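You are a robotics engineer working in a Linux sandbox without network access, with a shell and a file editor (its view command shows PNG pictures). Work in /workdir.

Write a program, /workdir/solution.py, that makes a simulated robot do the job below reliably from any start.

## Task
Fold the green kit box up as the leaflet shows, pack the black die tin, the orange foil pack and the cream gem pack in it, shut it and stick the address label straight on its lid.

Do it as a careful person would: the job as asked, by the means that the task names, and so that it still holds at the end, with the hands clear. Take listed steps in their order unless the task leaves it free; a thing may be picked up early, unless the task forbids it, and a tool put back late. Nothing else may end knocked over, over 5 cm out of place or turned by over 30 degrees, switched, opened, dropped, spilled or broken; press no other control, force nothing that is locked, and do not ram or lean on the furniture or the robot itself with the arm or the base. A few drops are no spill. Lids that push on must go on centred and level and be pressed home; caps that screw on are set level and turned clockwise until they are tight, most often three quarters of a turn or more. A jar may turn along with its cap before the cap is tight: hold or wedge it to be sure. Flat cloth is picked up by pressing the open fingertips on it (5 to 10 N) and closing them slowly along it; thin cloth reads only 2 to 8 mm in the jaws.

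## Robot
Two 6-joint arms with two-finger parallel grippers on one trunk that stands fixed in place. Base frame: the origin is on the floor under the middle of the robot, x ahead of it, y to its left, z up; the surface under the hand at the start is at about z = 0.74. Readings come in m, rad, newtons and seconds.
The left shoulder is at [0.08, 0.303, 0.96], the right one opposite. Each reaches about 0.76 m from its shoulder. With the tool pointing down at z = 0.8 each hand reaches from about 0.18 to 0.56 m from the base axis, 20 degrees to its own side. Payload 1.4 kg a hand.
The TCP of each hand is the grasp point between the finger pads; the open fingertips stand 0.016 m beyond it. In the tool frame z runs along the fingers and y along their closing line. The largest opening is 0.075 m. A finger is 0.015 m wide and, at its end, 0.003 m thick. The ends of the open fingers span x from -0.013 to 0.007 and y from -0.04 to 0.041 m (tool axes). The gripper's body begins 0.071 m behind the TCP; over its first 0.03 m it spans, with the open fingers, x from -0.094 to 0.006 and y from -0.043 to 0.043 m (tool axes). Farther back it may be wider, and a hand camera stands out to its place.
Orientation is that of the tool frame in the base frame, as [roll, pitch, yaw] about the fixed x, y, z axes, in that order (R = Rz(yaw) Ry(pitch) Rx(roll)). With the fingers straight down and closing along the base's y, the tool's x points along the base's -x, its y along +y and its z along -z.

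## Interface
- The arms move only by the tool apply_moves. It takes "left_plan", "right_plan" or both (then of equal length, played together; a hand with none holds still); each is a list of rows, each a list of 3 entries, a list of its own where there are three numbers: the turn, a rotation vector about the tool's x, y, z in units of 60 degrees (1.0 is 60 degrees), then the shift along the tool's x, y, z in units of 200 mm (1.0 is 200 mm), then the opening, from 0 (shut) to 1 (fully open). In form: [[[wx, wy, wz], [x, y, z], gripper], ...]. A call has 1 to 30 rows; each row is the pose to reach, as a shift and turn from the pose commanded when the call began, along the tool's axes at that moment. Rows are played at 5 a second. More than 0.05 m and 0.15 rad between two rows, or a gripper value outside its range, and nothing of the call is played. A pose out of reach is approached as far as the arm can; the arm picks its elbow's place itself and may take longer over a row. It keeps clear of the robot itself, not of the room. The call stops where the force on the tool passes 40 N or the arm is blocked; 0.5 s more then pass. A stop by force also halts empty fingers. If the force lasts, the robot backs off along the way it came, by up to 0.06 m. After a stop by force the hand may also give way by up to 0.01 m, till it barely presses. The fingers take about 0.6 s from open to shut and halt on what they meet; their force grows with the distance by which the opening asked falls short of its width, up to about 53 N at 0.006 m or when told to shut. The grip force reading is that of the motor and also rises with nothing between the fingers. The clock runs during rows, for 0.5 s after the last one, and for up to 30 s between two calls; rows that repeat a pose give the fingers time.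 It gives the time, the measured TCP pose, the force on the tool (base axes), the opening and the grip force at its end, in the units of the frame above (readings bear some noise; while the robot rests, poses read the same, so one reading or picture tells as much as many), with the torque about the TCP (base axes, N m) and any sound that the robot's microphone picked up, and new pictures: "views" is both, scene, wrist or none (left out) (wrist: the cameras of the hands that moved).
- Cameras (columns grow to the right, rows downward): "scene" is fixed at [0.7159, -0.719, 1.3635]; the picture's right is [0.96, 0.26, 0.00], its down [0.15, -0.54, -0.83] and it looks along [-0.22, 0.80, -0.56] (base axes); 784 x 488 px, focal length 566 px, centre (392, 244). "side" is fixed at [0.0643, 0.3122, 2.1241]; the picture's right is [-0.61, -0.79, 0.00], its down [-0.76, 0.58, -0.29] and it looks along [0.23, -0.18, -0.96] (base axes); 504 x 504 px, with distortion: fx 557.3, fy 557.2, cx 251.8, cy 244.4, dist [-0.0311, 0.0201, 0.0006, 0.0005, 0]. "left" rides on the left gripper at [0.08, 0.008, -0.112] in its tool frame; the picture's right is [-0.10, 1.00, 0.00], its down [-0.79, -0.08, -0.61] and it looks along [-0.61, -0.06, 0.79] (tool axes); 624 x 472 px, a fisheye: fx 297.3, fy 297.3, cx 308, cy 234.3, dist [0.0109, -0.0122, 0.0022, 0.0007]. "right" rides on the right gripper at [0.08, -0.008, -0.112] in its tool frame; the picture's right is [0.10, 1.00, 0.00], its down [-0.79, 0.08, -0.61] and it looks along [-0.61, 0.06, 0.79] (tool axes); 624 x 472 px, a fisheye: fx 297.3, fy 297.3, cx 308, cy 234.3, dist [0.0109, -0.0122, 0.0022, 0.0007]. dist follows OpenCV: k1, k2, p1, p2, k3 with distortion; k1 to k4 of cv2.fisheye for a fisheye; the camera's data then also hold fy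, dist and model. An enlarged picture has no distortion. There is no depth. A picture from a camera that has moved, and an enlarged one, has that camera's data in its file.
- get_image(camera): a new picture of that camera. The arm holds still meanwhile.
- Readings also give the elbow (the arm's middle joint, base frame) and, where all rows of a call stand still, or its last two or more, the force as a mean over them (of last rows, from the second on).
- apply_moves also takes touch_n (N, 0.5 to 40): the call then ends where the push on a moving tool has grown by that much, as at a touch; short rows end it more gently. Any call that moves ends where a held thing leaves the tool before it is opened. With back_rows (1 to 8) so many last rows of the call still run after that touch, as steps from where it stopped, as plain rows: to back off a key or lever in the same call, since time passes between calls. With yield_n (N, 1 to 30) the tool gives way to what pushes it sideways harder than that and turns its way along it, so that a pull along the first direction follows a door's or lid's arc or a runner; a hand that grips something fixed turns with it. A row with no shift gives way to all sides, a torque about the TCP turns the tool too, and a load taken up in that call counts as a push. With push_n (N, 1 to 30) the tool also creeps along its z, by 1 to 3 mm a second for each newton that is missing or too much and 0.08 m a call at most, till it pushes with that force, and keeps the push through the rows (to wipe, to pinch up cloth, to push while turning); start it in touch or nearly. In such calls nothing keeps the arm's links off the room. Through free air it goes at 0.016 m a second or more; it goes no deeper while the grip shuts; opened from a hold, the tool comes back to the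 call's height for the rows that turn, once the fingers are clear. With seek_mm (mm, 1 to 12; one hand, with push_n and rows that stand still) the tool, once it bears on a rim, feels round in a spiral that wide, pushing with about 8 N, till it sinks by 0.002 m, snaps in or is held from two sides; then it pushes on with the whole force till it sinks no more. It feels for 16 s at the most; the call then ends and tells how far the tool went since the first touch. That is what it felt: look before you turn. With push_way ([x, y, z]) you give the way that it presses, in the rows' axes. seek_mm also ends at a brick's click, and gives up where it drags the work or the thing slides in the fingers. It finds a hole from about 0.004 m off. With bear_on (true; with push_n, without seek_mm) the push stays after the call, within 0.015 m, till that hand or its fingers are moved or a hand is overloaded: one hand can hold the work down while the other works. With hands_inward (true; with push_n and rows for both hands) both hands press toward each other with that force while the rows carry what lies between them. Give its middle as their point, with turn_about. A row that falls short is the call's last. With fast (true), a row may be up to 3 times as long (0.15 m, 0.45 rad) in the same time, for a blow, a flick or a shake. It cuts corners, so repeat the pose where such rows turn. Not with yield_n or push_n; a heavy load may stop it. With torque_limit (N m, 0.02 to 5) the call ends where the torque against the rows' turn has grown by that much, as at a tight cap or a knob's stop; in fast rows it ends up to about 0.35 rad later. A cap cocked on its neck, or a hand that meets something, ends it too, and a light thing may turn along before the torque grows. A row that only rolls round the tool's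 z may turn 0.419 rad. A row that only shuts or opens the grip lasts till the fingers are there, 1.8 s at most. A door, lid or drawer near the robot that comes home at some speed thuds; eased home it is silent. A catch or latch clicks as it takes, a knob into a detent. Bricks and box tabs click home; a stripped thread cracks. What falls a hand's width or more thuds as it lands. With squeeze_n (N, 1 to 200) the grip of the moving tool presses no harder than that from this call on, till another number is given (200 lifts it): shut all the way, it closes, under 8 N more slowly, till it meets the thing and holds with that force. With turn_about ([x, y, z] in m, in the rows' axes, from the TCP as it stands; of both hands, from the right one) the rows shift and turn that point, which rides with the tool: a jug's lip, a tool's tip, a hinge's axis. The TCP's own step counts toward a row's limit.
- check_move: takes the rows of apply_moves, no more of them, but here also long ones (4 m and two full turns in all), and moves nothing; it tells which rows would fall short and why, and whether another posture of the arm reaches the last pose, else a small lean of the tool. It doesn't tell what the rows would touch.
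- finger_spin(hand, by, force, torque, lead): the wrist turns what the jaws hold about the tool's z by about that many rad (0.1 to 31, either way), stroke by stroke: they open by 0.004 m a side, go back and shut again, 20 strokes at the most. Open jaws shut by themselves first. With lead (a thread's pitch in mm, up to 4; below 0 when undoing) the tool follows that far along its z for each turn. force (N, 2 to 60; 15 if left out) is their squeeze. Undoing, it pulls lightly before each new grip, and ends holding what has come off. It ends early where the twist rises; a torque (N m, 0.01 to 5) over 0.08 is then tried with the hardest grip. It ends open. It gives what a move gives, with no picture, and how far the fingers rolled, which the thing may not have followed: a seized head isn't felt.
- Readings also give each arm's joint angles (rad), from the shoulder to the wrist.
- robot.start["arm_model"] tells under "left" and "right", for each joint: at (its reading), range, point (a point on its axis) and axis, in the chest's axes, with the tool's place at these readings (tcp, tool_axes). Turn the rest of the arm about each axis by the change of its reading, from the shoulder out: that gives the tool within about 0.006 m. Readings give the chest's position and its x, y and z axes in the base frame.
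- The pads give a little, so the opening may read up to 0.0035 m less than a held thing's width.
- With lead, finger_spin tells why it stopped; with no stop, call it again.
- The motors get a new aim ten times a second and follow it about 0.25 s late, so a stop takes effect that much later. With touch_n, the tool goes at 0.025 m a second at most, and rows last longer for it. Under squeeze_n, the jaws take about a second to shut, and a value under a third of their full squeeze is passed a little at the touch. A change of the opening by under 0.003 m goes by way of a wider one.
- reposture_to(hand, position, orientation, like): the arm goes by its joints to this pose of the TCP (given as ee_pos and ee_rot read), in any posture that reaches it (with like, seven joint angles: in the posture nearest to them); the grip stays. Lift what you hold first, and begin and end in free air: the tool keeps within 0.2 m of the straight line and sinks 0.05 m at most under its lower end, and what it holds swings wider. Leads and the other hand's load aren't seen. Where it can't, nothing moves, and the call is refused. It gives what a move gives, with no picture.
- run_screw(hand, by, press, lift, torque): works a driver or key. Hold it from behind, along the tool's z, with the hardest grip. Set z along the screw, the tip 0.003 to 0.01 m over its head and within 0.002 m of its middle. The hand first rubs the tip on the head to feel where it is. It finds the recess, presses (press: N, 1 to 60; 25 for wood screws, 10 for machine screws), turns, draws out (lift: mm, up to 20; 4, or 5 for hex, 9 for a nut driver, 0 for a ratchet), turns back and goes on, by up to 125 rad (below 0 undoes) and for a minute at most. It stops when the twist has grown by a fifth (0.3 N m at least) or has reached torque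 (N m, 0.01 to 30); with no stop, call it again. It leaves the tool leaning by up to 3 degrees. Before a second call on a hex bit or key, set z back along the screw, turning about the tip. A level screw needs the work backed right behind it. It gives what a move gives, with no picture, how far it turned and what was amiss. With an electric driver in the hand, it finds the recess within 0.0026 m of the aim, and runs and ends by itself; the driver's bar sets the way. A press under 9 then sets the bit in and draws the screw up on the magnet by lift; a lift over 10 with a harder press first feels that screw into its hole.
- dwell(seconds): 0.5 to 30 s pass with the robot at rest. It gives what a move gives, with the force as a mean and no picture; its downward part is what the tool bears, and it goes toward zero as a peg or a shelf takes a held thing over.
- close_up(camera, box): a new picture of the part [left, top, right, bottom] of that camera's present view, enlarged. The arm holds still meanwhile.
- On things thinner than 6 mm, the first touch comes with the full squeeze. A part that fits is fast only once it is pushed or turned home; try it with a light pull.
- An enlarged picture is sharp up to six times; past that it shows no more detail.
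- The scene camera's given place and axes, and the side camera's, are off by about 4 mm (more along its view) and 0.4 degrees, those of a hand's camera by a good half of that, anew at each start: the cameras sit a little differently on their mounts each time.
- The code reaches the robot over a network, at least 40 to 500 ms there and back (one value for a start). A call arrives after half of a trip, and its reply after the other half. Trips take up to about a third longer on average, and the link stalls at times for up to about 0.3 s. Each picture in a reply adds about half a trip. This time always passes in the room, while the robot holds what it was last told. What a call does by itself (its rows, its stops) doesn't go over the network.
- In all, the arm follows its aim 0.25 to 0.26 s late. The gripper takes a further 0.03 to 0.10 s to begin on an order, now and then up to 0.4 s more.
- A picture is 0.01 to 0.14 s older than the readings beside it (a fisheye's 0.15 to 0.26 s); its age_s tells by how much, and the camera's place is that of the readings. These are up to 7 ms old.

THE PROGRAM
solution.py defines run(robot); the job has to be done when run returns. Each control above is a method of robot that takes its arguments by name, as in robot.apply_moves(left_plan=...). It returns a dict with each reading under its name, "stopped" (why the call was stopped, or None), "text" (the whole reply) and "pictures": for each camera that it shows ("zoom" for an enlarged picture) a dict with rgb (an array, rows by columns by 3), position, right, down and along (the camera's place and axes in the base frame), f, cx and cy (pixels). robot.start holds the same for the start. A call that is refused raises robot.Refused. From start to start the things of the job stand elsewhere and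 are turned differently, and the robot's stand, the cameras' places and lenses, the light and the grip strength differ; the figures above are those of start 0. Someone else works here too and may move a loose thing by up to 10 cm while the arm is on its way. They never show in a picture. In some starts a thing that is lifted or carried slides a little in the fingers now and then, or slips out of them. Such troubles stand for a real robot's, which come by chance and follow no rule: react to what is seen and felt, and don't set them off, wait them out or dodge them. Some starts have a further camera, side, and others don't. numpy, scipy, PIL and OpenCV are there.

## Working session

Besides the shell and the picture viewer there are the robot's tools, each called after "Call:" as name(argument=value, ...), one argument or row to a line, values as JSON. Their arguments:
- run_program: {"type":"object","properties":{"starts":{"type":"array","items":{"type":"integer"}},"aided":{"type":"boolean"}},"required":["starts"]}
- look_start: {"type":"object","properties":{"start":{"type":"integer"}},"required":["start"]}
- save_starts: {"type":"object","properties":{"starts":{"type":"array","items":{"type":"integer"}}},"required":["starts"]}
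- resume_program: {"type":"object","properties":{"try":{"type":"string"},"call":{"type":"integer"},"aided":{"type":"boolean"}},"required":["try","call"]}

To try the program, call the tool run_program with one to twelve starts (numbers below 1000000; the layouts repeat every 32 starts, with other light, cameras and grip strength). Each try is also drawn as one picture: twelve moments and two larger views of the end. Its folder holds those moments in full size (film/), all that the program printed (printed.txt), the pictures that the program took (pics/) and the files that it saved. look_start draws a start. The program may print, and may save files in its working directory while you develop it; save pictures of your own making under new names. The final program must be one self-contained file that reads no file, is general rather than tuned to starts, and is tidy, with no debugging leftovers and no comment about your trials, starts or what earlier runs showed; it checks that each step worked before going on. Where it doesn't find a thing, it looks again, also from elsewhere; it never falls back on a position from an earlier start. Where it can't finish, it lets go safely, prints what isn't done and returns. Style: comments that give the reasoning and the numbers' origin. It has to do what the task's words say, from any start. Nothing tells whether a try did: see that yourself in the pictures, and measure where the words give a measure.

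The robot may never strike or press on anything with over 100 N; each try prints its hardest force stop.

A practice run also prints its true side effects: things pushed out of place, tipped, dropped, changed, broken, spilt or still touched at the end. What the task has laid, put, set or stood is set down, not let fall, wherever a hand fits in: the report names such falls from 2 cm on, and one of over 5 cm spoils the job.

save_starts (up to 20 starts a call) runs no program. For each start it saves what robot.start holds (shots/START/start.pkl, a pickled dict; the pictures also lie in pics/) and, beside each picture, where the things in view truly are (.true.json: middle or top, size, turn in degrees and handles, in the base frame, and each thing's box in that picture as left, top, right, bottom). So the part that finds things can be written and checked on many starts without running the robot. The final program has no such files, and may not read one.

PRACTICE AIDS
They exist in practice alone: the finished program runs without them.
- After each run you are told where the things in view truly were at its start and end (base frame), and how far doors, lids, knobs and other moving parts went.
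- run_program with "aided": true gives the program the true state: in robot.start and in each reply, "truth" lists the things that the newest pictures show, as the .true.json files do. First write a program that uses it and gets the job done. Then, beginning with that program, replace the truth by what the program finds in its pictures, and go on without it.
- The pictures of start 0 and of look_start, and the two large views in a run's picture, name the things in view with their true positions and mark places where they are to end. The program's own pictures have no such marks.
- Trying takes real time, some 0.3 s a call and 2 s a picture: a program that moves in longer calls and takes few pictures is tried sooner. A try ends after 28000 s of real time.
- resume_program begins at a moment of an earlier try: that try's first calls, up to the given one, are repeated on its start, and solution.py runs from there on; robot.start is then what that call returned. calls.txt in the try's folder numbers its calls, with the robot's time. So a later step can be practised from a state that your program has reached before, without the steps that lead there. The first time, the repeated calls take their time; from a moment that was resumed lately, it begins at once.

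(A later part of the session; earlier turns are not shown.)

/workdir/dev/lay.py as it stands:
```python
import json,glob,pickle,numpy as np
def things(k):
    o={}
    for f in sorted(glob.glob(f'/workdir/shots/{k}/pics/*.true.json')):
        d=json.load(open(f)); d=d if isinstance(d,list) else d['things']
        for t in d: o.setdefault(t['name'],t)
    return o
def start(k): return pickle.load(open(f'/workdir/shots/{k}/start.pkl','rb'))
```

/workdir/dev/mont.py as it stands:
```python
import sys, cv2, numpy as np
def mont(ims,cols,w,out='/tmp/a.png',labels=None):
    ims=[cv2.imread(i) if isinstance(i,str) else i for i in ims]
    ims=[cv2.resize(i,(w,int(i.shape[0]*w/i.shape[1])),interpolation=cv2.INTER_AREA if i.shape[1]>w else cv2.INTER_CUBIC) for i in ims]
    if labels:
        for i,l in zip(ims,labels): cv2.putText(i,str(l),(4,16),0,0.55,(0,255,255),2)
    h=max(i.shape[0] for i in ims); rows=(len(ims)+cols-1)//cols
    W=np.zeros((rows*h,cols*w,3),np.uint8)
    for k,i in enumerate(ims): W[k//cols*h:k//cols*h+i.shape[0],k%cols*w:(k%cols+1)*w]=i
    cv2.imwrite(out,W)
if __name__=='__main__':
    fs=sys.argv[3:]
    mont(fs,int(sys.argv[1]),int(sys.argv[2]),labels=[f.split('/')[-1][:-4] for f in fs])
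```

View /tmp/a.png

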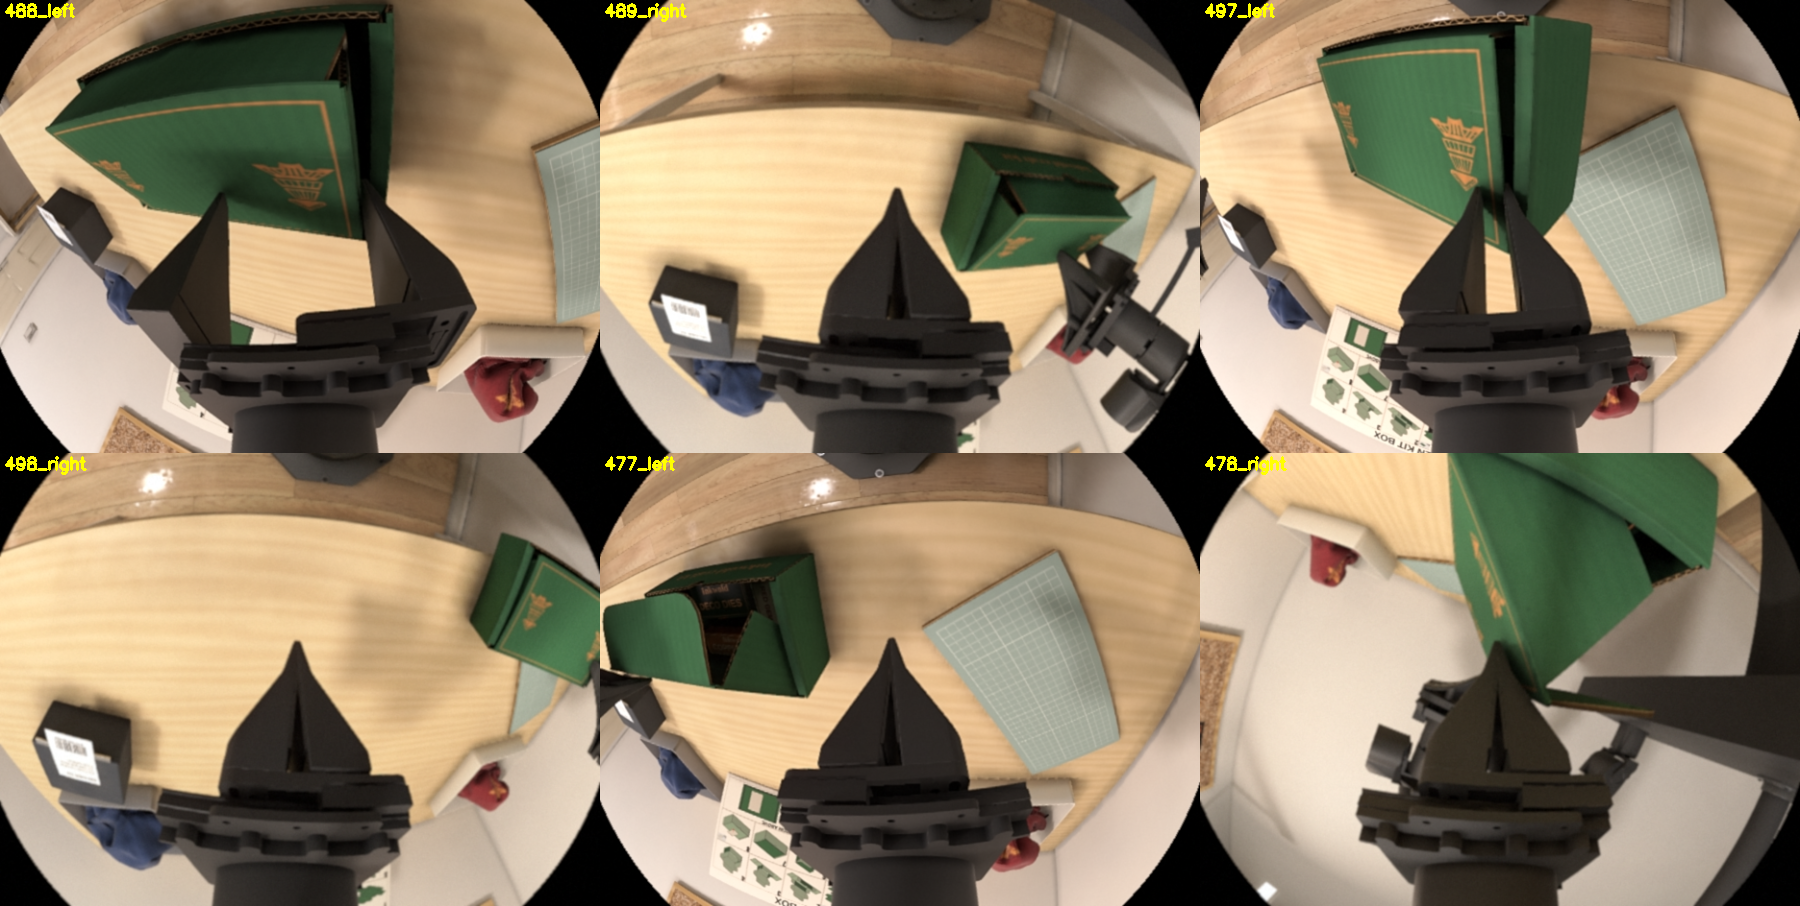

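```bash
cd /workdir; cat runs/102_start26/printed.txt runs/102_start27/printed.txt; P=runs/102_start26/pics; ls $P | grep png | tail -42 | tr '\n' ' '; ls runs/102_start26/film runs/102_start27/film | tr '\n' ' '; cat dev/hook.py dev/devjob.py dev/full.py; cat dev/dry.py | head -70
```

```text
Done: find the blank.
Done: turn it to face the robot.
Done: lift the edges of its sides.
Done: raise the front wall.
Stopped: the right back ear stays at 9 degrees and needs over 84.
Not done: turn in the ears; raise the back wall and lock the right side; lock the left side; pack the goods; fold the flap and the wings; shut the lid; stick the label on
Done: find the blank.
Done: turn it to face the robot.
Done: lift the edges of its sides.
Done: raise the front wall.
Trouble with the right back ear: stopped in row 9 (right hand): the force on the tool passed its limit at 40 N (the readings are from after the stop); the commanded pose is now the measured one.
Trouble with the right back ear: stopped in row 4 (right hand): the force on the tool passed its limit at 43 N (the readings are from after the stop); the commanded pose is now the measured one.
Trouble with the right back ear: stopped in row 9 (right hand): the force on the tool passed its limit at 40 N (the readings are from after the stop); the commanded pose is now the measured one.
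Trouble with the right back ear: stopped in row 4 (right hand): the force on the tool passed its limit at 44 N (the readings are from after the stop); the commanded pose is now the measured one.
Trouble with the right back ear: stopped in row 4 (right hand): the force on the tool passed its limit at 45 N (the readings are from after the stop); the commanded pose is now the measured one.
Stopped: the right back ear stays at 11 degrees and needs over 84.
Not done: turn in the ears; raise the back wall and lock the right side; lock the left side; pack the goods; fold the flap and the wings; shut the lid; stick the label on
110_left.png 111_right.png 112_scene.png 122_left.png 123_right.png 124_scene.png 133_left.png 134_right.png 135_scene.png 144_left.png 145_right.png 146_scene.png 156_left.png 157_right.png 158_scene.png 172_left.png 173_right.png 174_scene.png 184_left.png 185_right.png 186_scene.png 196_left.png 197_right.png 198_scene.png 208_left.png 209_right.png 210_scene.png 221_left.png 222_right.png 223_scene.png 234_left.png 235_right.png 236_scene.png 247_left.png 248_right.png 249_scene.png 260_left.png 261_right.png 262_scene.png 273_left.png 274_right.png 275_scene.png runs/102_start26/film: 00_0s.png 01_22s.png 02_66s.png 03_89s.png 04_109s.png 05_143s.png 06_176s.png 07_228s.png 08_271s.png 09_315s.png 10_380s.png 11_384s.png  runs/102_start27/film: 00_0s.png 01_32s.png 02_62s.png 03_104s.png 04_148s.png 05_192s.png 06_251s.png 07_328s.png 08_427s.png 09_455s.png 10_517s.png 11_563s.png """dev harness: logs, records views with truth, checkpoints"""
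import sys,pickle,time,copy,traceback,os
sys.path[:0]=['/workdir','/workdir/dev']
import numpy as np, prog
from prog import *
np.set_printoptions(precision=1,suppress=True,linewidth=200)
class Count:
    def __init__(s,robot,n=0): s.robot=robot; s.n=n; s.start=robot.start; s.Refused=robot.Refused; s.truth={}; s.clock=0; s.pics=0
    def __getattr__(s,k):
        if k.startswith('__'): raise AttributeError(k)
        f=getattr(s.robot,k)
        def g(**a):
            s.n+=1
            try: r=f(**a)
            except s.Refused as e: print('  REFUSED',k,str(e)[:200]); raise
            s.clock=r.get('clock',s.clock)
            if k in('get_image','close_up'):
                s.pics+=1
                for t in r.get('truth',[]): s.truth[t['name']]=dict(t,n=s.n)
            extra=[l[:170] for l in r['text'].split('\n') if l and not l.startswith(('left_','right_','chest','clock','truth')) and 'joints allow' not in l and 'stops so far' not in l]
            if extra and k!='get_image': print('  !',s.n,extra)
            return r
        return g
GAINS={}
def record(job,tag,**k):
    def strip(v):
        if isinstance(v,list): return [strip(x) for x in v]
        if isinstance(v,View):
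            w=copy.copy(v); w.__dict__={a:b for a,b in v.__dict__.items() if a not in('image','images','arm','lens')}; w.lens={a:b for a,b in v.lens.items() if a!='rgb'}
            w.png=cv2.imencode('.png',v.lens['rgb'])[1]; w.armname=v.arm.name if v.arm else None; return w
        return copy.deepcopy(v)
    rig=job.rig
    with open('rec.pkl','ab') as f: pickle.dump(dict(tag=tag,n=rig.robot.n,truth=copy.deepcopy(rig.robot.truth),place=job.box.place.copy(),angles=dict(job.angles),arms=copy.deepcopy(rig.arms),scene_error=rig.scene_error,**{a:strip(b) for a,b in k.items()}),f)
def records(d):
    with open(d+'/rec.pkl','rb') as f:
        while True:
            try: r=pickle.load(f)
            except EOFError: return
            def fix(v):
                if isinstance(v,list): [fix(x) for x in v]
                if isinstance(v,View):
                    v.lens['rgb']=cv2.imdecode(v.png,1); v.arm={a.name:a for a in r['arms']}.get(v.armname); v.gains=getattr(v,'gains',None) if hasattr(v,'gains') else GAINS.setdefault((d,v.armname),v.cast()); v.prepare()
            for v in r.values(): fix(v)
            yield r
def true_box(truth,fresh=0):
    A={k[14:].replace('lid wing','wing').replace('tuck flap','flap'):t['now'] for k,t in truth.items() if 'now' in t and t['n']>=fresh}
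    t=truth.get('green kit box'); B=flat_pose(t['centre'][0]*1000,t['centre'][1]*1000,t['yaw']) if t and t['n']>=fresh else None
    for w,sg in(('front',-1),('back',1)):
        for k in('left','right'):
            e=truth.get(f'green kit box {k} {w} ear')
            if e and e['n']>=fresh and w+' wall' not in A and B is not None and 'axis' in e:
                a=B[:3,:3].T@e['axis']; A[w+' wall']=(atan(a[2],sg*a[1])+20)%180-20
    return B,A
def true_pose(t): return flat_pose(t['centre'][0]*1000,t['centre'][1]*1000,t['yaw'],t['foot_top_z'][0]*1000-740)
def short(n): return n.replace('right ','R').replace('left ','L').replace(' wall','').replace(' ','')
def save(job,name):
    r=job.rig.robot; job=copy.copy(job); job.__class__=Job; job.rig.robot=None
    with open(name+'.pkl','wb') as f: pickle.dump((job,r.n,r.truth),f)
    job.rig.robot=r; print('==',name,'call',r.n,'t',round(r.clock))
def drive(robot,cls,steps,ck=None):
    sys.stdout=open('log.txt','w',buffering=1)
    if ck:
        job,n,truth=pickle.load(open(ck,'rb')); job.__class__=cls; job.rig.robot=Count(robot,n); job.rig.robot.truth=truth; upgrade(job)
    else: job=cls(Count(robot))
    try:
        for s in steps: getattr(job,s)(); save(job,s)
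    except Exception as e: print('FAILED',repr(e),[f'{f.name}:{f.lineno}' for f in traceback.extract_tb(e.__traceback__)][1:]); save(job,'failed')
    return job
def checkpoint_at(run,n,base=None):
    """job state just after the look that ended at call n"""
    import glob
    out=f'/workdir/ck/{os.path.basename(run)}_{n}.pkl'
    if not os.path.exists(out):
        job,_,_=pickle.load(open(base or [p for p in glob.glob(run+'/*.pkl') if 'rec' not in p][0],'rb'))
        r=next(r for r in records(run) if r['n']==n and r['tag']=='track')
        job.rig.arms=job.rig.left,job.rig.right=job.left,job.right=r['arms']; job.box.place=r['place']; job.angles.update(r['angles'])
        Job.track(job,r['views'],r['moved']); pickle.dump((job,n,r['truth']),open(out,'wb'))
    return out
STEPS='survey place_blank prise_sides raise_front_wall turn_in_ears lock_right lock_left pack_goods prepare_lid shut_lid stick_label'.split()
def after(step): return STEPS[STEPS.index(step)+1:]

def upgrade(job):
    r=job.rig; r.carriers={'left':r.left,'right':r.right,'scene':None}
    if not hasattr(r,'gains'): r.gains=dict.fromkeys(r.carriers,np.ones(3))
    new=kit_box(); new.place=job.box.place; new.angles=job.angles; job.box=new
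    new=address_label(); new.place=job.label.place; job.label=new
    if not hasattr(job,'wall'): job.wall=590
from hook import *
def f(v): return '('+','.join('%.0f'%x if abs(x)>=10 else '%.1f'%x for x in v)+')'
class Dev(Job):
    verbose=True
    def calibrate(s,views,scenes):
        record(s,'survey',views=views,scenes=scenes); t=time.time(); ok=super().calibrate(views,scenes); B,_=true_box(s.rig.robot.truth)
        print('cal',ok,round(time.time()-t,1),'s',f(difference(B,s.box.place)[2:5]) if B is not None else ''); return ok
    def adjust(s,sights,blank):
        m=super().adjust(sights,blank); print(' adjust',len(sights),round(m,2)); return m
    def workplace(s,yaws):
        t=super().workplace(yaws); print('target',f([*t[:2,3],yaw_of(t)]),'edge',s.near_edge,'wall',s.wall,'label',f(s.label.place[:2,3]),round(yaw_of(s.label.place))); return t
    def drag(s,turn,shift):
        print('drag',round(turn),f(shift[:2])); s.verbose=False
        try: super().drag(turn,shift)
        finally: s.verbose=True
    def track(s,views,moved):
        record(s,'track',views=views,moved=moved); old=dict(s.angles); B0=s.box.place; r=super().track(views,moved)
        B,A=true_box(s.rig.robot.truth,s.rig.robot.n-len(views)+1)
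        print(' look',s.rig.robot.n,'%.2f %d'%r[:2],f([*s.box.place[:2,3],yaw_of(s.box.place)]),'err',f(difference(B,s.box.place)[2:5]) if B is not None else '',
              ' '.join('%s %.0f/%s'%(short(k),v,'%.0f'%A[k] if k in A else '?') for k,v in s.angles.items() if k in moved or abs(v-old[k])>2.5 or abs(v-A.get(k,v))>3))
        return r
    def go(s,paths,**k):
        fr=k.pop('_frame',None) or sys._getframe(1)
        try: super().go(paths,**k)
        except Unfinished as e: print('  STOP',fr.f_code.co_name,fr.f_lineno,repr(e)[:150]); raise
        finally:
            if s.verbose and fr.f_code.co_name not in('park','survey'):
                B=s.box.place; o=''
                for a,p in paths.items():
                    g=p[-1]; q=carry(inverse(B)@g.tool,g.point)
                    o+=' %s %s e%s r%.0f F%s w%.1f'%(a.name[0].upper(),f(q),f(carry(inverse(B)@a.tool,g.point)-q),norm(difference(g.tool,a.tool)[:3]),f(np.round(B[:3,:3].T@a.force)),a.width)
                print('  .',s.rig.robot.n,fr.f_code.co_name+o.replace('.0,',',').replace('.0)',')'))
    def peek(s,names='',cam='side'):
        n=s.rig.robot.n; s.rig.robot.get_image(camera=cam); B,A=true_box(s.rig.robot.truth,n+1)
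        print('   peek',' '.join('%s %.0f'%(short(k),v) for k,v in A.items() if any(x in short(k) for x in names.split())),f([*B[:2,3],yaw_of(B)]) if B is not None else '')
        return A
    def zoom(s,p,half=110,cam='scene'):
        v=s.rig.view(cam); P=carry(s.box.place,p); x,y=v.pixels(P); r=half*v.lens['f']/norm(P-v.eye)
        s.rig.robot.close_up(camera=cam,box=[int(x-r),int(y-r*.75),int(x+r),int(y+r*.75)])
    def tr(s,good):
        k=[k for k in s.rig.robot.truth if k.endswith(good.name)]; t=s.rig.robot.truth[k[0]] if k else None
        if not t or t['n']<s.rig.robot.n-2: return 'unseen'
        c=carry(good.model.place,(0,0,good.size[2]/2)); return 'err '+f(c-(np.array(t['centre'])*1000-Z*740))+' %.1f'%((yaw_of(good.model.place)-t['yaw']+(90 if 'gem' in good.name else 0)+90)%180-90)
    def spot_good(s,good,views,near,radius):
        record(s,'good',views=[views],good=good.name,gplace=flat_pose(*near,0),radius=radius); r=super().spot_good(good,views,near,radius); P=good.model.place; Q=inverse(s.box.place)@P
        print(' spot',s.rig.robot.n,good.name,r,f([*P[:3,3],yaw_of(P)]),'inbox'+f([*Q[:3,3],(yaw_of(Q)+90)%180-90]) if norm(Q[:2,3])<130 else '',s.tr(good)); return r
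    def in_hand(s,good,held):
        h=super().in_hand(good,held); print(' in_hand',s.rig.robot.n,f(difference(s.left.tool@held,good.model.place)),f(difference(held,h)),'pitch %.0f'%atan(h[2,0],-h[0,0]),s.tr(good)); return h
    def ltr(s):
        s.rig.robot.get_image(camera='scene'); t=s.rig.robot.truth.get('address label'); B,_=true_box(s.rig.robot.truth,s.rig.robot.n)
        if t['n']<s.rig.robot.n or B is None: return 'unseen'
        return 'truth inbox '+f(carry(inverse(B),np.array(t['centre'])*1000-Z*740))+' yaw %.1f tilt %s z %s'%(wrap(t['yaw']-yaw_of(B)),t['tilt'],f(np.array(t['foot_top_z'])*1000-740))
    def fitlog(s):
        L=s.label
        def fit(views,*a,**k):
            record(s,'label',views=views,lplace=L.place); r=Sheet.fit(L,views,*a,**k); Q=inverse(s.box.place)@L.place
            print(' label',s.rig.robot.n,'%.2f %d'%r[:2],'inbox',f([*Q[:3,3],yaw_of(Q)]),f(list(L.angles.values())),s.ltr()); return r
        L.fit=fit
    def stick_label(s):
        s.fitlog()
        try: super().stick_label()
        finally: del s.label.fit
    def plan_peel(s):
        h,sl=super().plan_peel(); print('peel',sl,f(h[:3,0])); return h,sl
    def label_in_hand(s,held):
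        h=super().label_in_hand(held); print(' held',None if h is None else f(difference(held,h))); return h
    def tab(s,side,tag=''):
        k='right' if side>0 else 'left'; n=s.rig.robot.n
        for cam in(('left','right')[side<0],'scene','side'):
            try: s.rig.robot.get_image(camera=cam)
            except s.rig.robot.Refused: continue
            A=true_box(s.rig.robot.truth,n+1)[1]
            if all(k+' '+w in A for w in('outer wall','wall top','inner wall')): break
        o,t,i=(A.get(k+' '+w,np.nan) for w in('outer wall','wall top','inner wall')); a=s.arm(side)
        x=98.4+69*cos(o)+6.7*cos(o+t)+70.9*cos(o+t+i); z=1.5+69*sin(o)+6.7*sin(o+t)+70.9*sin(o+t+i)
        print('   tab',tag,'%.1f %.1f %.1f x %.1f z %.1f'%(o,t,i,x,z),'w %.1f'%a.width,'F',f(np.round(s.box.place[:3,:3].T@a.force)),'clicks',s.rig.clicks)
import sys; sys.path[:0]=['/workdir','/workdir/dev']
from devjob import *
def run(robot): drive(robot,Dev,STEPS)
"""dry runs: reach, shelf, arm-arm gap, clearance to box and feeder"""
from hook import *
import lay
from scipy.ndimage import distance_transform_edt
_T=np.array([[-12,61,22,13],[-23,93,-4,10],[-1,64,-48,12],[-61,54,-49,9],[-97,31,-87,15],[-18,37,-100,11],[-43,11,-116,9],[-53,12,-188,58],[20,18,-113,8],[23,2,-167,12],[136,13,-126,0],[90,0,-126,15],[0,0,0,15],[0,30,-20,15]],float)
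_T=np.vstack([_T,_T*[1,-1,1,1]])
def gballs(a):
    T=_T.copy(); f=np.abs(T[:,1])>50; T[f,1]-=np.sign(T[f,1])*(75-a.width)/2
    F,P,A=a.chain(a.joints(a.reading)[0]); w=[P[2]+(P[3]-P[2])*u for u in (.7,.85,1)]+[(P[3]+carry(F,WRIST))/2]
    return np.vstack([carry(F,T[:,:3]),w]),np.r_[_T[:,3],45,70,68,43]
def gap(l,r):
    a,q=gballs(l); b,_=gballs(r); return (np.linalg.norm(a[:,None]-b,axis=-1)-q[:,None]-q).min()
CL={}
def cloud(w):
    w=int(round(w/2)*2)
    if w in CL: return CL[w]
    P={'tip':[],'finger':[],'body':[],'cam':[]}
    for z in np.arange(16,-70,-4.):
        xg=np.interp(-z,[-16,10,27,40,52],[-6.5,-28,-45,-60,-94]); t=np.interp(-z,[-16,12,30,46,50],[2.5,6.5,12,21,30])
        for x in np.linspace(xg,6,int((6-xg)/4)+2):
            for y in (w/2,w/2+t/2,w/2+t): P['tip' if z>-14 else 'finger']+=[(x,y,z),(x,-y,z)]
    def block(k,x,y,z):
        g=np.stack(np.meshgrid(*[np.linspace(a,b,int(abs(b-a)/5)+2) for a,b in (x,y,z)]),-1).reshape(-1,3)
        P[k]+=list(g[((g==g.min(0))|(g==g.max(0))).any(1)])
    block('body',(-94,6),(-45,45),(-88,-71)); block('body',(-94,-70),(-16,16),(-106,-88)); block('body',(-72,-16),(-27,27),(-200,-88)); block('cam',(78,107),(-25,25),(-142,-108)); block('cam',(0,80),(-8,8),(-135,-120))
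    CL[w]={k:np.array(v) for k,v in P.items()}; return CL[w]
def hand(a):
    o={k:carry(a.reading,v) for k,v in cloud(a.width).items()}
    F,P,A=a.chain(a.joints(a.reading)[0]); c=P[4]; ax=A[4]; u=A[3]; v=np.cross(ax,u); t=np.linspace(0,6.28,24)[:,None]; ring=np.cos(t)*u+np.sin(t)*v
    out=[c+ax*d+ring*30 for d in np.linspace(35,97,8)]+[c+ax*97+ring*15]; e=unit(P[2]-P[3]); v=np.cross(e,u)
    out+=[P[3]+e*d+(np.cos(t)*u+np.sin(t)*v)*34 for d in np.arange(-35,250,10)]
    o['arm']=np.vstack(out); return o
_B=kit_box(); GR={n:distance_transform_edt(_B.owner!=i) if 0 else distance_transform_edt(np.pad(_B.owner,40,constant_values=-1)!=i) for i,n in enumerate(_B.names)}
def clearance(a,box,skip=()):
    out={}; F=dict(zip(box.names,box.frames()))
    for k,P in hand(a).items():
        if k!='tip': out[k,'table']=P[:,2].min()
        for n,M in F.items():
            if any(b in n for b in skip) or (k=='tip' and M[2,2]>.99 and M[2,3]<5): continue
            q=carry(inverse(M),P); q=q[np.abs(q[:,2]-1.5)<15]
            if len(q):
                G=GR[n]; c=q[:,:2]-box.corner+40.5; d=G[np.clip(c[:,1],0,G.shape[0]-1).astype(int),np.clip(c[:,0],0,G.shape[1]-1).astype(int)]
                out[k,n]=np.hypot(d,np.maximum(0,np.abs(q[:,2]-1.5)-1.5)).min()
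    return out
class FakeRobot:
    Refused=KeyError; n=0
    def __init__(s): s.start=lay.start(5)
class Dry(Job):
    feeder=flat_pose(450,-900,-90,75); skip=None
    def __init__(s,x,y,yaw=-90):
        super().__init__(FakeRobot()); s.box.place=flat_pose(x,y,yaw); s.target=s.square=s.roomy=flat_pose(x,y,yaw); s.room=np.full((300,400),99.); s.issues={}; s.rig.play=s.play; s.rig.sync=lambda a:0; s.rig.wait=lambda t:0
        for a in s.rig.arms: a.goal=s.aside(a); a.reading=a.command=a.goal.tool; a.width=0
    def note(s,kind,v,worse=min):
        k=(s.where,kind); s.issues[k]=worse(s.issues.get(k,v),v)
    def go(s,paths,**k):
        f=sys._getframe(1)
        while f.f_code.co_name in('pinch','release','park','rest'): f=f.f_back
        s.where=f'{f.f_code.co_name}:{f.f_lineno-f.f_code.co_firstlineno}'; s.shut=k.get('squeeze_n')
        try: super().go(paths,**k)
        except Blocked as e:
            s.note('BLOCKED '+str(e)[4:9],0)
            for a,p in paths.items(): a.goal=p[-1].but(width=p[-1].width or 0); a.reading=a.command=a.goal.tool
        for a in paths: a.width=max(a.width,2.3)
    def play(s,rows,options):
        s.rig.clicks+=2
        for leg,goals,commands in rows:
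            for a,g in goals.items():
                a.goal,a.command,a.width=g,commands[a],g.width; a.reading=a.command_for(g.but(force=(0,0,0)))
                lean=norm(difference(g.tool,a.reading)[:3])
                if lean>2.5: s.note('lean '+a.name[0],round(lean),max)
```

```bash
cd /workdir; A=runs/102_start26; B=runs/102_start27; python dev/mont.py 3 600 $A/film/09_315s.png $A/film/10_380s.png $A/pics/222_right.png $B/film/08_427s.png $B/film/09_455s.png $B/film/10_517s.png; sed -n 70,140p dev/dry.py; cat /tmp/m.py; cat dev/lay.py | head -30
```

```text
                if lean>2.5: s.note('lean '+a.name[0],round(lean),max)
                H=hand(a); P=np.vstack(list(H.values())[:4]); P=P[(P[:,2]>70)&(P[:,2]<190)&(abs(P[:,1])<260)]
                if len(P) and P[:,0].min()<165: s.note('shelf '+a.name[0],round(P[:,0].min()))
                if s.feeder is not None:
                    q=carry(inverse(s.feeder),np.vstack(list(H.values()))); d=norm(np.maximum(0,np.c_[abs(q[:,:2])-FEEDER[:2]/2,q[:,2]-75])).min()
                    if d<8: s.note('feeder',round(d))
                if s.skip is not None:
                    for (k,n),v in clearance(a,s.box,s.skip).items():
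                        if v<4: s.note(f'{a.name[0]} {k}/{short(n)}',round(v))
            g=gap(s.left,s.right)
            if g<12: s.note('gap',round(g))
        return None,None
    def look(s,moved=None): s.angles.update(moved or {})
    def report(s):
        o={}
        for (w,k),v in s.issues.items(): o.setdefault(w,[]).append(f'{k} {v}')
        s.issues={}; return '; '.join(w+' '+','.join(v) for w,v in o.items())
if __name__=='__main__':
    steps=sys.argv[1].split(',')
    for xy in sys.argv[2:]:
        j=Dry(*map(float,xy.split(',')))
        for st in steps: getattr(j,st)()
        print(xy,'=>',j.report())
import sys; sys.path[:0]=['/workdir','/workdir/dev']
from hook import *
ims=[]
for d in sys.argv[1:]:
    job,_,truth=pickle.load(open(f'runs/{d}/survey.pkl','rb'))
    T=job.target
    print(d,T[:2,3],yaw_of(T),'room',job.clearance(carry(T,LEFT_END)),'gap',job.feeder_gap(carry(T,RIGHT_END)),'crowd',job.crowding(T[None,:3,3],yaw_of(T)))
    im=cv2.cvtColor(np.where(job.room>0,255,90).astype(np.uint8),cv2.COLOR_GRAY2BGR); im=cv2.resize(im,None,fx=2,fy=2,interpolation=0)
    rim=carry(T,np.c_[job.box.rim[:,1:3],0*job.box.rim[:,0]])
    for p in rim: cv2.circle(im,(int((p[1]+680)/2),int(p[0]/2)),1,(0,160,0),-1)
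    for k,t in truth.items():
        if 'board' in k or 'mat' in k or 'feeder' in k:
            print(k,t.get('centre'),t.get('size'),t.get('yaw'))
            s=np.array(t['size'])*500; P=carry(true_pose(t),[(a*s[0],b*s[1],0) for a,b in((1,1),(1,-1),(-1,-1),(-1,1))])
            cv2.polylines(im,[np.c_[(P[:,1]+680)/2,P[:,0]/2].astype(np.int32)],True,(0,0,255))
    ims.append(im)
cv2.imwrite('/tmp/a.png',np.vstack(ims))
import json,glob,pickle,numpy as np
def things(k):
    o={}
    for f in sorted(glob.glob(f'/workdir/shots/{k}/pics/*.true.json')):
        d=json.load(open(f)); d=d if isinstance(d,list) else d['things']
        for t in d: o.setdefault(t['name'],t)
    return o
def start(k): return pickle.load(open(f'/workdir/shots/{k}/start.pkl','rb'))
```

View /tmp/a.png

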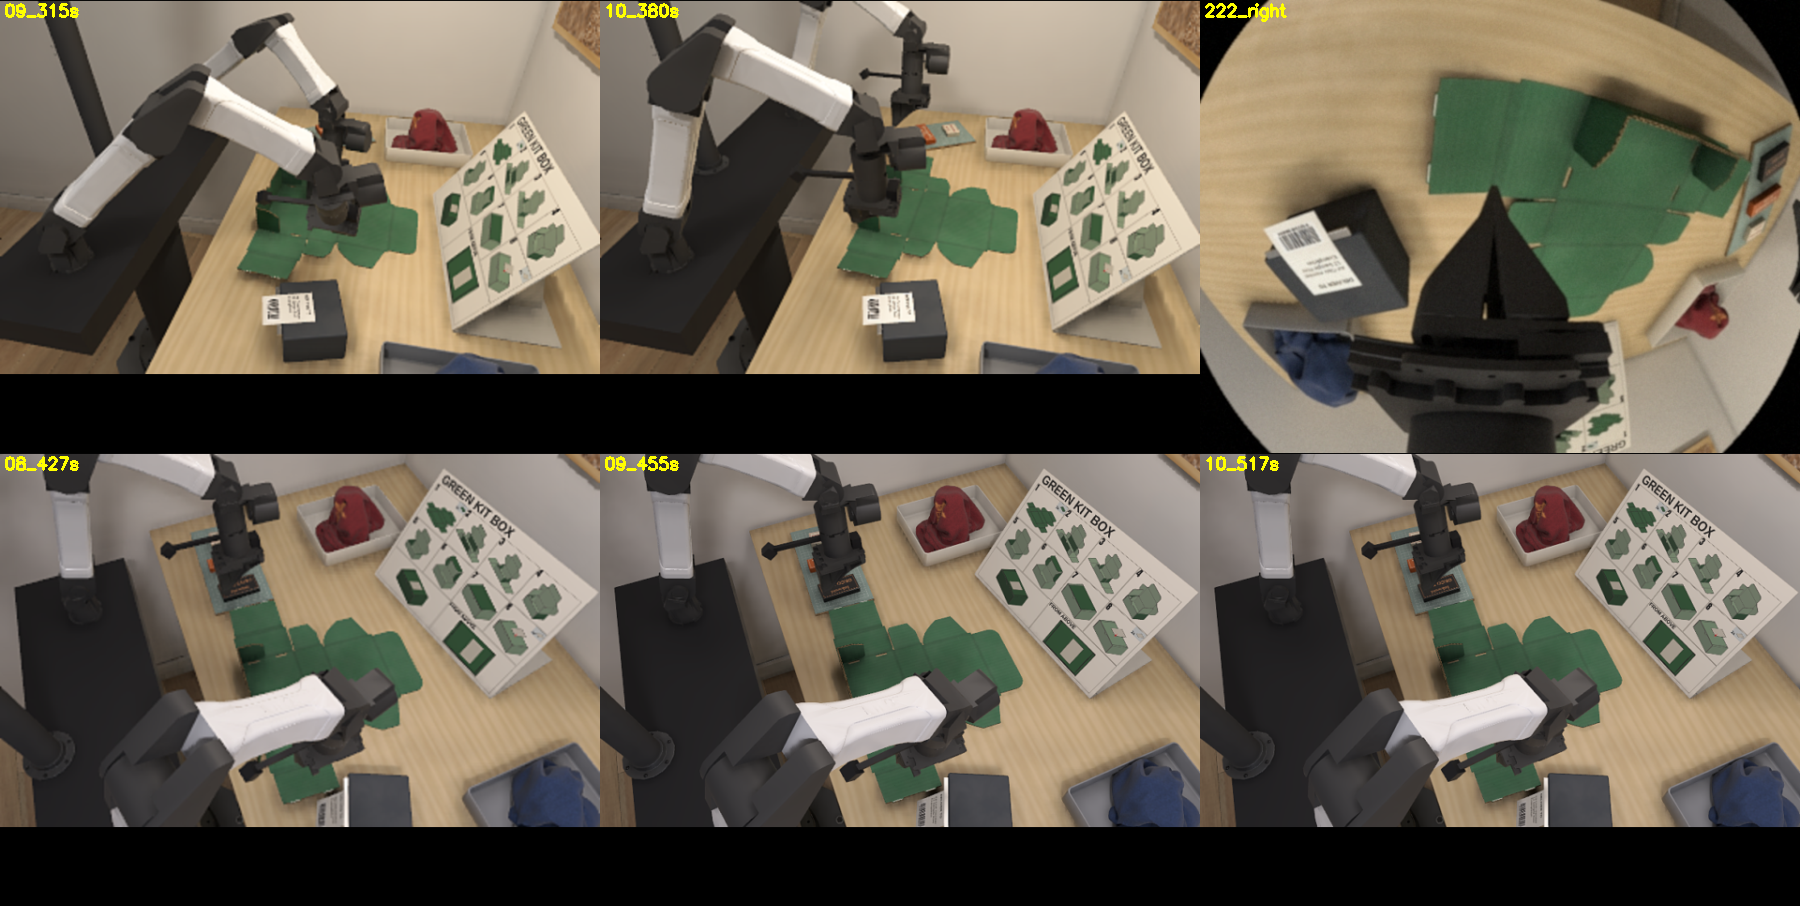

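```bash
cd /workdir; for d in runs/09[7-9]_* runs/10[01]_*; do [ -f $d/log.txt ] && echo "$(basename $d): $(grep -E '^ look' $d/log.txt | grep -oE '[LR]backear [-0-9]+/[-0-9?]+' | awk '{printf "%s%s ", substr($1,1,1), $2}' | cut -c1-150)"; done; grep -A22 -m1 'fold_over R' runs/101_start6/log.txt | cut -c1-170
```

```text
097_start1: R8/7 L9/9 R84/85 L88/87 R84/90 L83/? L90/83 R81/? L88/82 R85/? L90/86 L90/85 
097_start10: R12/12 L10/9 R84/86 R87/89 L87/86 R85/90 L82/? R89/? L88/? R85/90 
097_start13: R11/11 L9/9 R85/? L88/? R86/90 L83/? 
097_start15: R11/11 L13/12 R11/11 L13/12 R85/86 R84/85 L14/12 R84/85 L14/12 R84/85 L14/12 R84/85 L14/12 R84/85 L14/12 
097_start16: R6/7 R11/12 L9/9 R89/89 L86/86 L79/? L89/86 R86/? 
097_start2: R11/10 L12/12 R11/11 L12/12 R86/86 L88/88 R85/90 L82/? R84/? 
097_start35: R12/12 L11/10 R87/? L90/90 L82/? R97/90 
097_start5: R13/13 L11/11 R86/? L90/90 R85/89 L65/? R89/86 R85/? 
097_start6: R10/10 L14/14 R86/87 L89/88 R85/89 L83/? 
097_start7: 
097_start8: R12/12 L10/10 R87/87 L90/90 L82/? R84/? 
097_start9: R11/11 L12/12 R85/? L87/87 R84/89 L83/? R81/? 
098_start11: R10/9 L10/10 R87/86 L89/88 R90/89 L81/? 
098_start12: R10/10 L11/10 R89/88 L86/85 L80/? L87/? R96/90 L85/90 R99/90 L84/90 
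098_start14: R11/10 L10/10 R12/? L11/10 R85/? L87/87 R84/89 L85/? R87/86 
098_start15: R11/11 L13/12 R85/85 L89/89 R85/90 L81/? L86/90 L81/90 L85/90 
098_start16: R7/7 R12/12 L8/8 L16/16 R89/88 L86/85 L84/? L86/? R93/90 R98/90 R100/90 
098_start17: R14/13 L11/10 R86/86 L87/87 R86/90 L83/? R95/? R96/90 R95/90 R95/90 R95/90 
098_start19: R14/13 L10/10 R87/87 L89/? R85/90 L81/? R93/90 R93/90 
098_start33: R8/7 R11/11 L9/8 R83/85 R88/? L89/? L85/? R58/? L48/? L48/90 R49/? L48/? L48/90 R49/? L47/? 
098_start39: R12/12 L12/12 R90/89 L88/87 L84/? R95/90 L86/90 R101/90 L81/90 L84/90 L84/90 L84/90 L84/90 
098_start41: R12/11 L9/9 R86/87 L87/? R84/90 L86/? R88/87 L87/? L87/? 
098_start42: R8/8 R11/11 L12/12 R84/85 L87/87 R84/90 L85/? L88/? R85/90 
098_start5: R13/13 L10/10 R86/? L90/89 R85/90 L83/? R98/90 L83/? L83/90 L84/90 R103/? L57/? L57/90 R108/? L56/? L56/90 R107/? L49/? 
099_start12: R10/10 L11/11 R89/88 L87/86 L82/? L88/? R93/90 L85/90 R94/90 L81/90 L82/90 R93/90 R93/90 L80/90 R93/90 R93/90 R93/90 L83/90 
099_start13: R9/9 L-0/? L8/8 L17/17 R85/? L87/? R84/89 L84/? R87/86 L86/? R92/90 L122/? L122/90 L120/90 
099_start16: R4/5 R9/9 L7/8 L15/16 R87/86 L87/86 L84/? L86/? L87/? 
099_start18: R-0/? L0/0 R-0/? L1/0 R-0/? L0/0 
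099_start3: R11/10 L11/10 R88/? L88/86 L80/? L88/? R102/90 L110/? R103/90 R104/90 L110/90 R103/90 R102/90 R101/90 L110/90 R99/90 
099_start32: R11/12 L13/13 R85/85 L88/88 
099_start33: R7/7 R14/13 L7/7 L17/16 R85/? L87/? R83/90 L85/? R87/86 L88/? L86/90 L81/90 L84/90 L79/90 R103/90 L81/? R103/90 R103/90 L80/90 R101/90 L61/? 
099_start34: R11/10 L11/11 R87/88 L90/88 R84/90 L79/? R87/88 R85/? L84/? R84/? L82/90 R83/90 R81/? L80/90 R81/90 L83/? 
099_start36: R12/13 L13/13 R85/85 L89/89 R84/89 L82/? R107/90 L117/? R110/90 R111/90 L113/90 R112/90 R112/90 R111/90 R105/90 L104/? 
099_start38: R10/10 L13/13 R85/86 L89/87 R84/90 L84/? L89/? R81/90 L63/? R81/90 R82/90 R101/90 L63/? 
099_start5: R12/12 L11/11 R86/? L91/90 R85/90 L83/? L85/90 L83/? R93/90 L81/90 L80/90 R96/90 R96/90 R96/90 L81/90 R104/? L94/? 
099_start8: R9/9 L12/12 R86/86 L93/92 L87/? L91/? L92/? L92/? L91/? L92/? 
100_start16: 
100_start18: R12/? L10/10 R89/87 L90/? R90/90 L85/? R87/87 L85/90 L82/? L81/90 L85/90 
100_start32: R9/9 L12/12 R87/87 L87/87 L82/? L85/90 L81/90 L84/90 
100_start33: R8/7 R13/13 L0/? L9/? R84/85 L88/? R83/90 L85/? R86/85 
100_start44: R14/13 L12/12 R87/87 L88/86 L86/? R85/? 
100_start45: R11/11 L9/? R86/87 L90/? R84/90 L84/? R88/87 L85/90 L82/90 
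100_start5: R13/13 L12/12 R87/86 L89/? R85/90 L83/? R93/90 R93/90 L85/? L85/90 R93/90 L85/90 
100_start66: R8/8 L12/12 R85/86 L88/87 R85/90 L82/? L88/? 
100_start67: R11/11 L10/10 R87/87 L90/? L83/? R87/87 
100_start68: R11/12 L13/13 R89/88 L89/88 L81/? R94/90 R94/90 
100_start73: 
100_start8: R10/10 L12/12 R86/86 L92/91 R84/90 L81/? 
101_start1: R9/8 L9/9 
101_start105: R9/9 L12/? 
101_start112: R8/8 R14/14 L9/? 
101_start16: R6/7 R8/9 L7/7 L9/9 
101_start33: R9/8 L9/8 
101_start38: R13/12 L13/13 
101_start48: R9/10 L12/? 
101_start6: R11/10 L11/11 
101_start65: R10/9 L10/9 
101_start73: R11/? L13/13 
101_start80: R9/10 L9/? 
101_start97: R7/7 R11/11 L10/10 
```

```bash
cd /workdir; cat src/8_label.py; ls shots | tr '\n' ' '
```

```text
LID_MIDDLE = flat_pose(0, 7, 90, 70.5)  # the label's place on the shut lid, in the box's frame
LAYING = 30  # the slope of the label's held end while the rest is laid down


class Labelling(Shutting):
    """Peeling the label off its feeder and laying it on the lid, with the right hand."""

    def stick_label(self):
        for _ in range(4):
            held = None
            with suppress(Blocked):
                held = self.label_in_hand(self.peel_label())
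            if held is not None:
                self.lay_label(held)
                return
            self.release(self.right, 44)
            self.rest()
        raise Unfinished('the label does not stay in the fingers')

    def spot_label(self, near):
        """Search round a spot at the feeder's height, with the right hand's camera."""
        label, view = self.label, self.rig.view('right')
        label.place = flat_pose(*near[:2], -90, FEEDER[2])
        label.angles.update(middle=0, free=0)
        score = label.search([view], 150, range(-88, 90, 4), 3)
        share, count, _ = label.fit([view], LYING * 6, reaches=(10, 6, 4, 3, 2))
        if score > 0.35 and share > 0.7 and count > 25:
            self.feeder = label.place
            return True
        return False

    def find_label(self):
        for spot in (self.feeder[:2, 3], (430, -300), (430, -450), (340, -370)):
            self.go({self.right: self.travel(self.right, self.overlook(self.right, spot, 165), 150)})
            if self.spot_label(spot):
                return
        raise Unfinished('the label is nowhere to be seen')

    @staticmethod
    def holding(frame, held, slope, y, z, width=0):
        """The goal at which the label's held third, on the lower pad, has its crease at this place."""
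        third = frame @ pose(rotation(-X * slope), (0, y, z)) @ pose(place=(0, 15, width / 2))
        return Goal(third @ inverse(held), width)

    def plan_peel(self):
        """Choose a hold that is in reach at the feeder and at the lid: the label's pose in the tool.

        Where the feeder allows only the camera's other side, the box has to be turned to suit.
        """
        for _ in range(5):
            lid = self.box.place @ LID_MIDDLE
            for camera, slope, swing in ((-X, 50, 0), (-X, 50, 15), (-X, 50, 30), (-X, 50, -15), (-X, 58, 15),
                                         (-X, 58, 30), (X, 50, 0), (X, 50, -15), (X, 58, 0), (X, 58, -15)):
                held = inverse(aim(np.eye(4), (0, -33, 0), (swing, -90), camera).tool)
                peeling = [self.holding(self.feeder, held, slope, *spot)
                           for spot in ((-50, 15, 44), (-26, -32, 44), (7, 80))]
                laying = [self.holding(lid, held, LAYING, *spot) for spot in ((-5, 55), (-15, 0), (-45, 5))]
                if self.right.reaches(*peeling, *laying, spare=6):
                    return held, slope
            self.turn_box(-15)
        raise Unfinished('the label is out of reach')

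    def turn_box(self, turn):
        """Push the front wall's left end: the box then turns about a point right of its middle."""
        def at(angle, clear=0, force=0):
            frame = self.box.place @ twist(np.r_[Z * angle, 0, 0, 0], X * 45)
            return aim(frame, (-80, -66 - clear, 45), (-15, -12), -X, force=Y * force)

        self.park(self.right)
        self.go({self.left: self.travel(self.left, at(0, 14))})
        push = [at(angle, 0, 2) for angle in np.linspace(0, turn, 4)]
        self.go({self.left: [at(0)] + push + [at(turn, 20)]}, step=8)
        self.box.place = self.box.place @ twist(np.r_[Z * turn, 0, 0, 0], X * 45)
        self.rest()

    def peel_label(self):
        """Straddle the end that overhangs the feeder, bend it up, shut on it and lift it off."""
        def at(y, z, width=0):
            return self.holding(self.feeder, held, slope, y, z, width)

        def bent(angle, width):  # pushed along itself the label would jam, so follow its edge's arc
            return at(30 * (cos(slope) - cos(angle)) - 15, 30 * (sin(angle) - sin(slope)), width)

        def peeled(length, more=0):
            return at(length - 15 - length * cos(slope), length * sin(slope) + more)

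        arm = self.right
        for _ in range(4):  # it may be moved while the hand is on its way
            (held, slope), before = self.plan_peel(), self.feeder
            self.go({arm: self.travel(arm, at(-50, 15, 44), 150)}, squeeze_n=200)
            if not self.spot_label(before[:3, 3]):
                self.find_label()
            elif norm(difference(before, self.feeder)) < 12:
                break
        below = bent(0, 44).shifted(-Z * 9)
        self.go({arm: [below.backed(25), below]}, step=10)
        self.go({arm: [bent(slope * part, width) for part, width in (
            (0, 44), (0.25, 36), (0.5, 26), (0.75, 16), (1, 8), (1, 0))]}, step=5, rest=2)
        self.go({arm: [peeled(30), peeled(60), peeled(60, 35)]}, step=6)
        return held

    def label_in_hand(self, held):
        """Bring the label over the lid and see how it hangs in the jaws; None if it is not there."""
        arm, label = self.right, self.label
        self.go({arm: self.travel(arm, self.holding(self.box.place @ LID_MIDDLE, held, LAYING, -5, 65), 160)})
        for place in ((-125, 5, 150), (-90, -10, 170)):
            self.go({self.left: [self.at(place, (-15, 0))]}, rest=2)
            views = [self.rig.view('left'), self.rig.view('scene')]
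            label.place = arm.tool @ held
            label.angles.update(middle=-7, free=-3)
            share, count, _ = label.fit(views, np.array([2, 1, 5, 6, 6, 1.5]), {'middle': 5, 'free': 3},
                                        (20, 12, 8, 5, 3, 2))
            if share > 0.6 and count > 25:
                return inverse(arm.tool) @ label.place
        return None

    def lay_label(self, held):
        """Touch down its free end, lay it, and hold it with the other hand while the jaws slide out."""
        arm, helper, lid = self.right, self.left, self.box.place @ LID_MIDDLE
        end = carry(self.label.folded(self.label.angles)['free'], (0, 45, 0))
        _, y, z = (0, 45, 0) - rotation(-X * LAYING) @ (end + Y * 15)

        def at(y, z, width=0):
            return self.holding(lid, held, LAYING, y, z, width)

        self.go({arm: [at(y, z + 12)]}, rest=2)
        with suppress(Blocked):  # a stop by force means that it is down
            self.go({arm: [at(y, z - 1), at(-15, 1)]}, step=5)
        self.press_label(0, 8)
        self.go({arm: [arm.goal.but(width=12)]}, rest=2)
        self.go({arm: [at(-45, 5, 12)]}, step=6)
        self.go({arm: [at(-60, 60, 12), self.aside(arm)]})
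        for _ in range(2):
            for x, y in ((0, -32), (-16, -28), (16, -28), (16, 30), (-16, 30)):
                self.press_label(x, y)
            self.rest()
            if self.label_lies_flat():
                return
        raise Unfinished('the label does not lie flat and straight on the lid')

    def press_label(self, x, y):
        arm = self.left
        goal = self.at(carry(LID_MIDDLE, (x, y, 0)), (-20, 0))
        self.go({arm: self.travel(arm, goal.shifted(Z * 20), 92)})
        with suppress(Blocked):  # a stop by force has pressed it too
            self.go({arm: [goal.shifted(Z * 3), goal.but(force=-Z * 9)]}, step=6, rest=2)

    def label_lies_flat(self):
        label, lid = self.label, self.box.place @ LID_MIDDLE
        label.place = lid
        label.angles.update(middle=0, free=0)
        share, _, _ = label.fit(self.views(), np.array([4, 1, 5, 6, 6, 1]), {'middle': 4, 'free': 4})
        off = difference(lid, label.place)
        return share > 0.6 and norm(off[:3]) < 6 and norm(off[3:]) < 15
0 1 10 11 12 13 14 15 16 17 18 19 2 3 4 5 6 7 8 9 
```

Call:
save_starts(
  starts=[20,21,22,23,24,25,26,27,28,29,30,31],
)

```text
shots/20: start.pkl, pics/000_scene.true.json, pics/000_right.true.json, pics/000_left.true.json, pics/000_side.true.json
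shots/21: start.pkl, pics/000_scene.true.json, pics/000_right.true.json, pics/000_left.true.json, pics/000_side.true.json
shots/22: start.pkl, pics/000_scene.true.json, pics/000_right.true.json, pics/000_left.true.json, pics/000_side.true.json
shots/23: start.pkl, pics/000_scene.true.json, pics/000_right.true.json, pics/000_left.true.json, pics/000_side.true.json
shots/24: start.pkl, pics/000_scene.true.json, pics/000_right.true.json, pics/000_left.true.json, pics/000_side.true.json
shots/25: start.pkl, pics/000_scene.true.json, pics/000_right.true.json, pics/000_left.true.json, pics/000_side.true.json
shots/26: start.pkl, pics/000_scene.true.json, pics/000_right.true.json, pics/000_left.true.json, pics/000_side.true.json
shots/27: start.pkl, pics/000_scene.true.json, pics/000_right.true.json, pics/000_left.true.json, pics/000_side.true.json
shots/28: start.pkl, pics/000_scene.true.json, pics/000_right.true.json, pics/000_left.true.json, pics/000_side.true.json
shots/29: start.pkl, pics/000_scene.true.json, pics/000_right.true.json, pics/000_left.true.json, pics/000_side.true.json
shots/30: start.pkl, pics/000_scene.true.json, pics/000_right.true.json, pics/000_left.true.json, pics/000_side.true.json
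shots/31: start.pkl, pics/000_scene.true.json, pics/000_right.true.json, pics/000_left.true.json, pics/000_side.true.json
```

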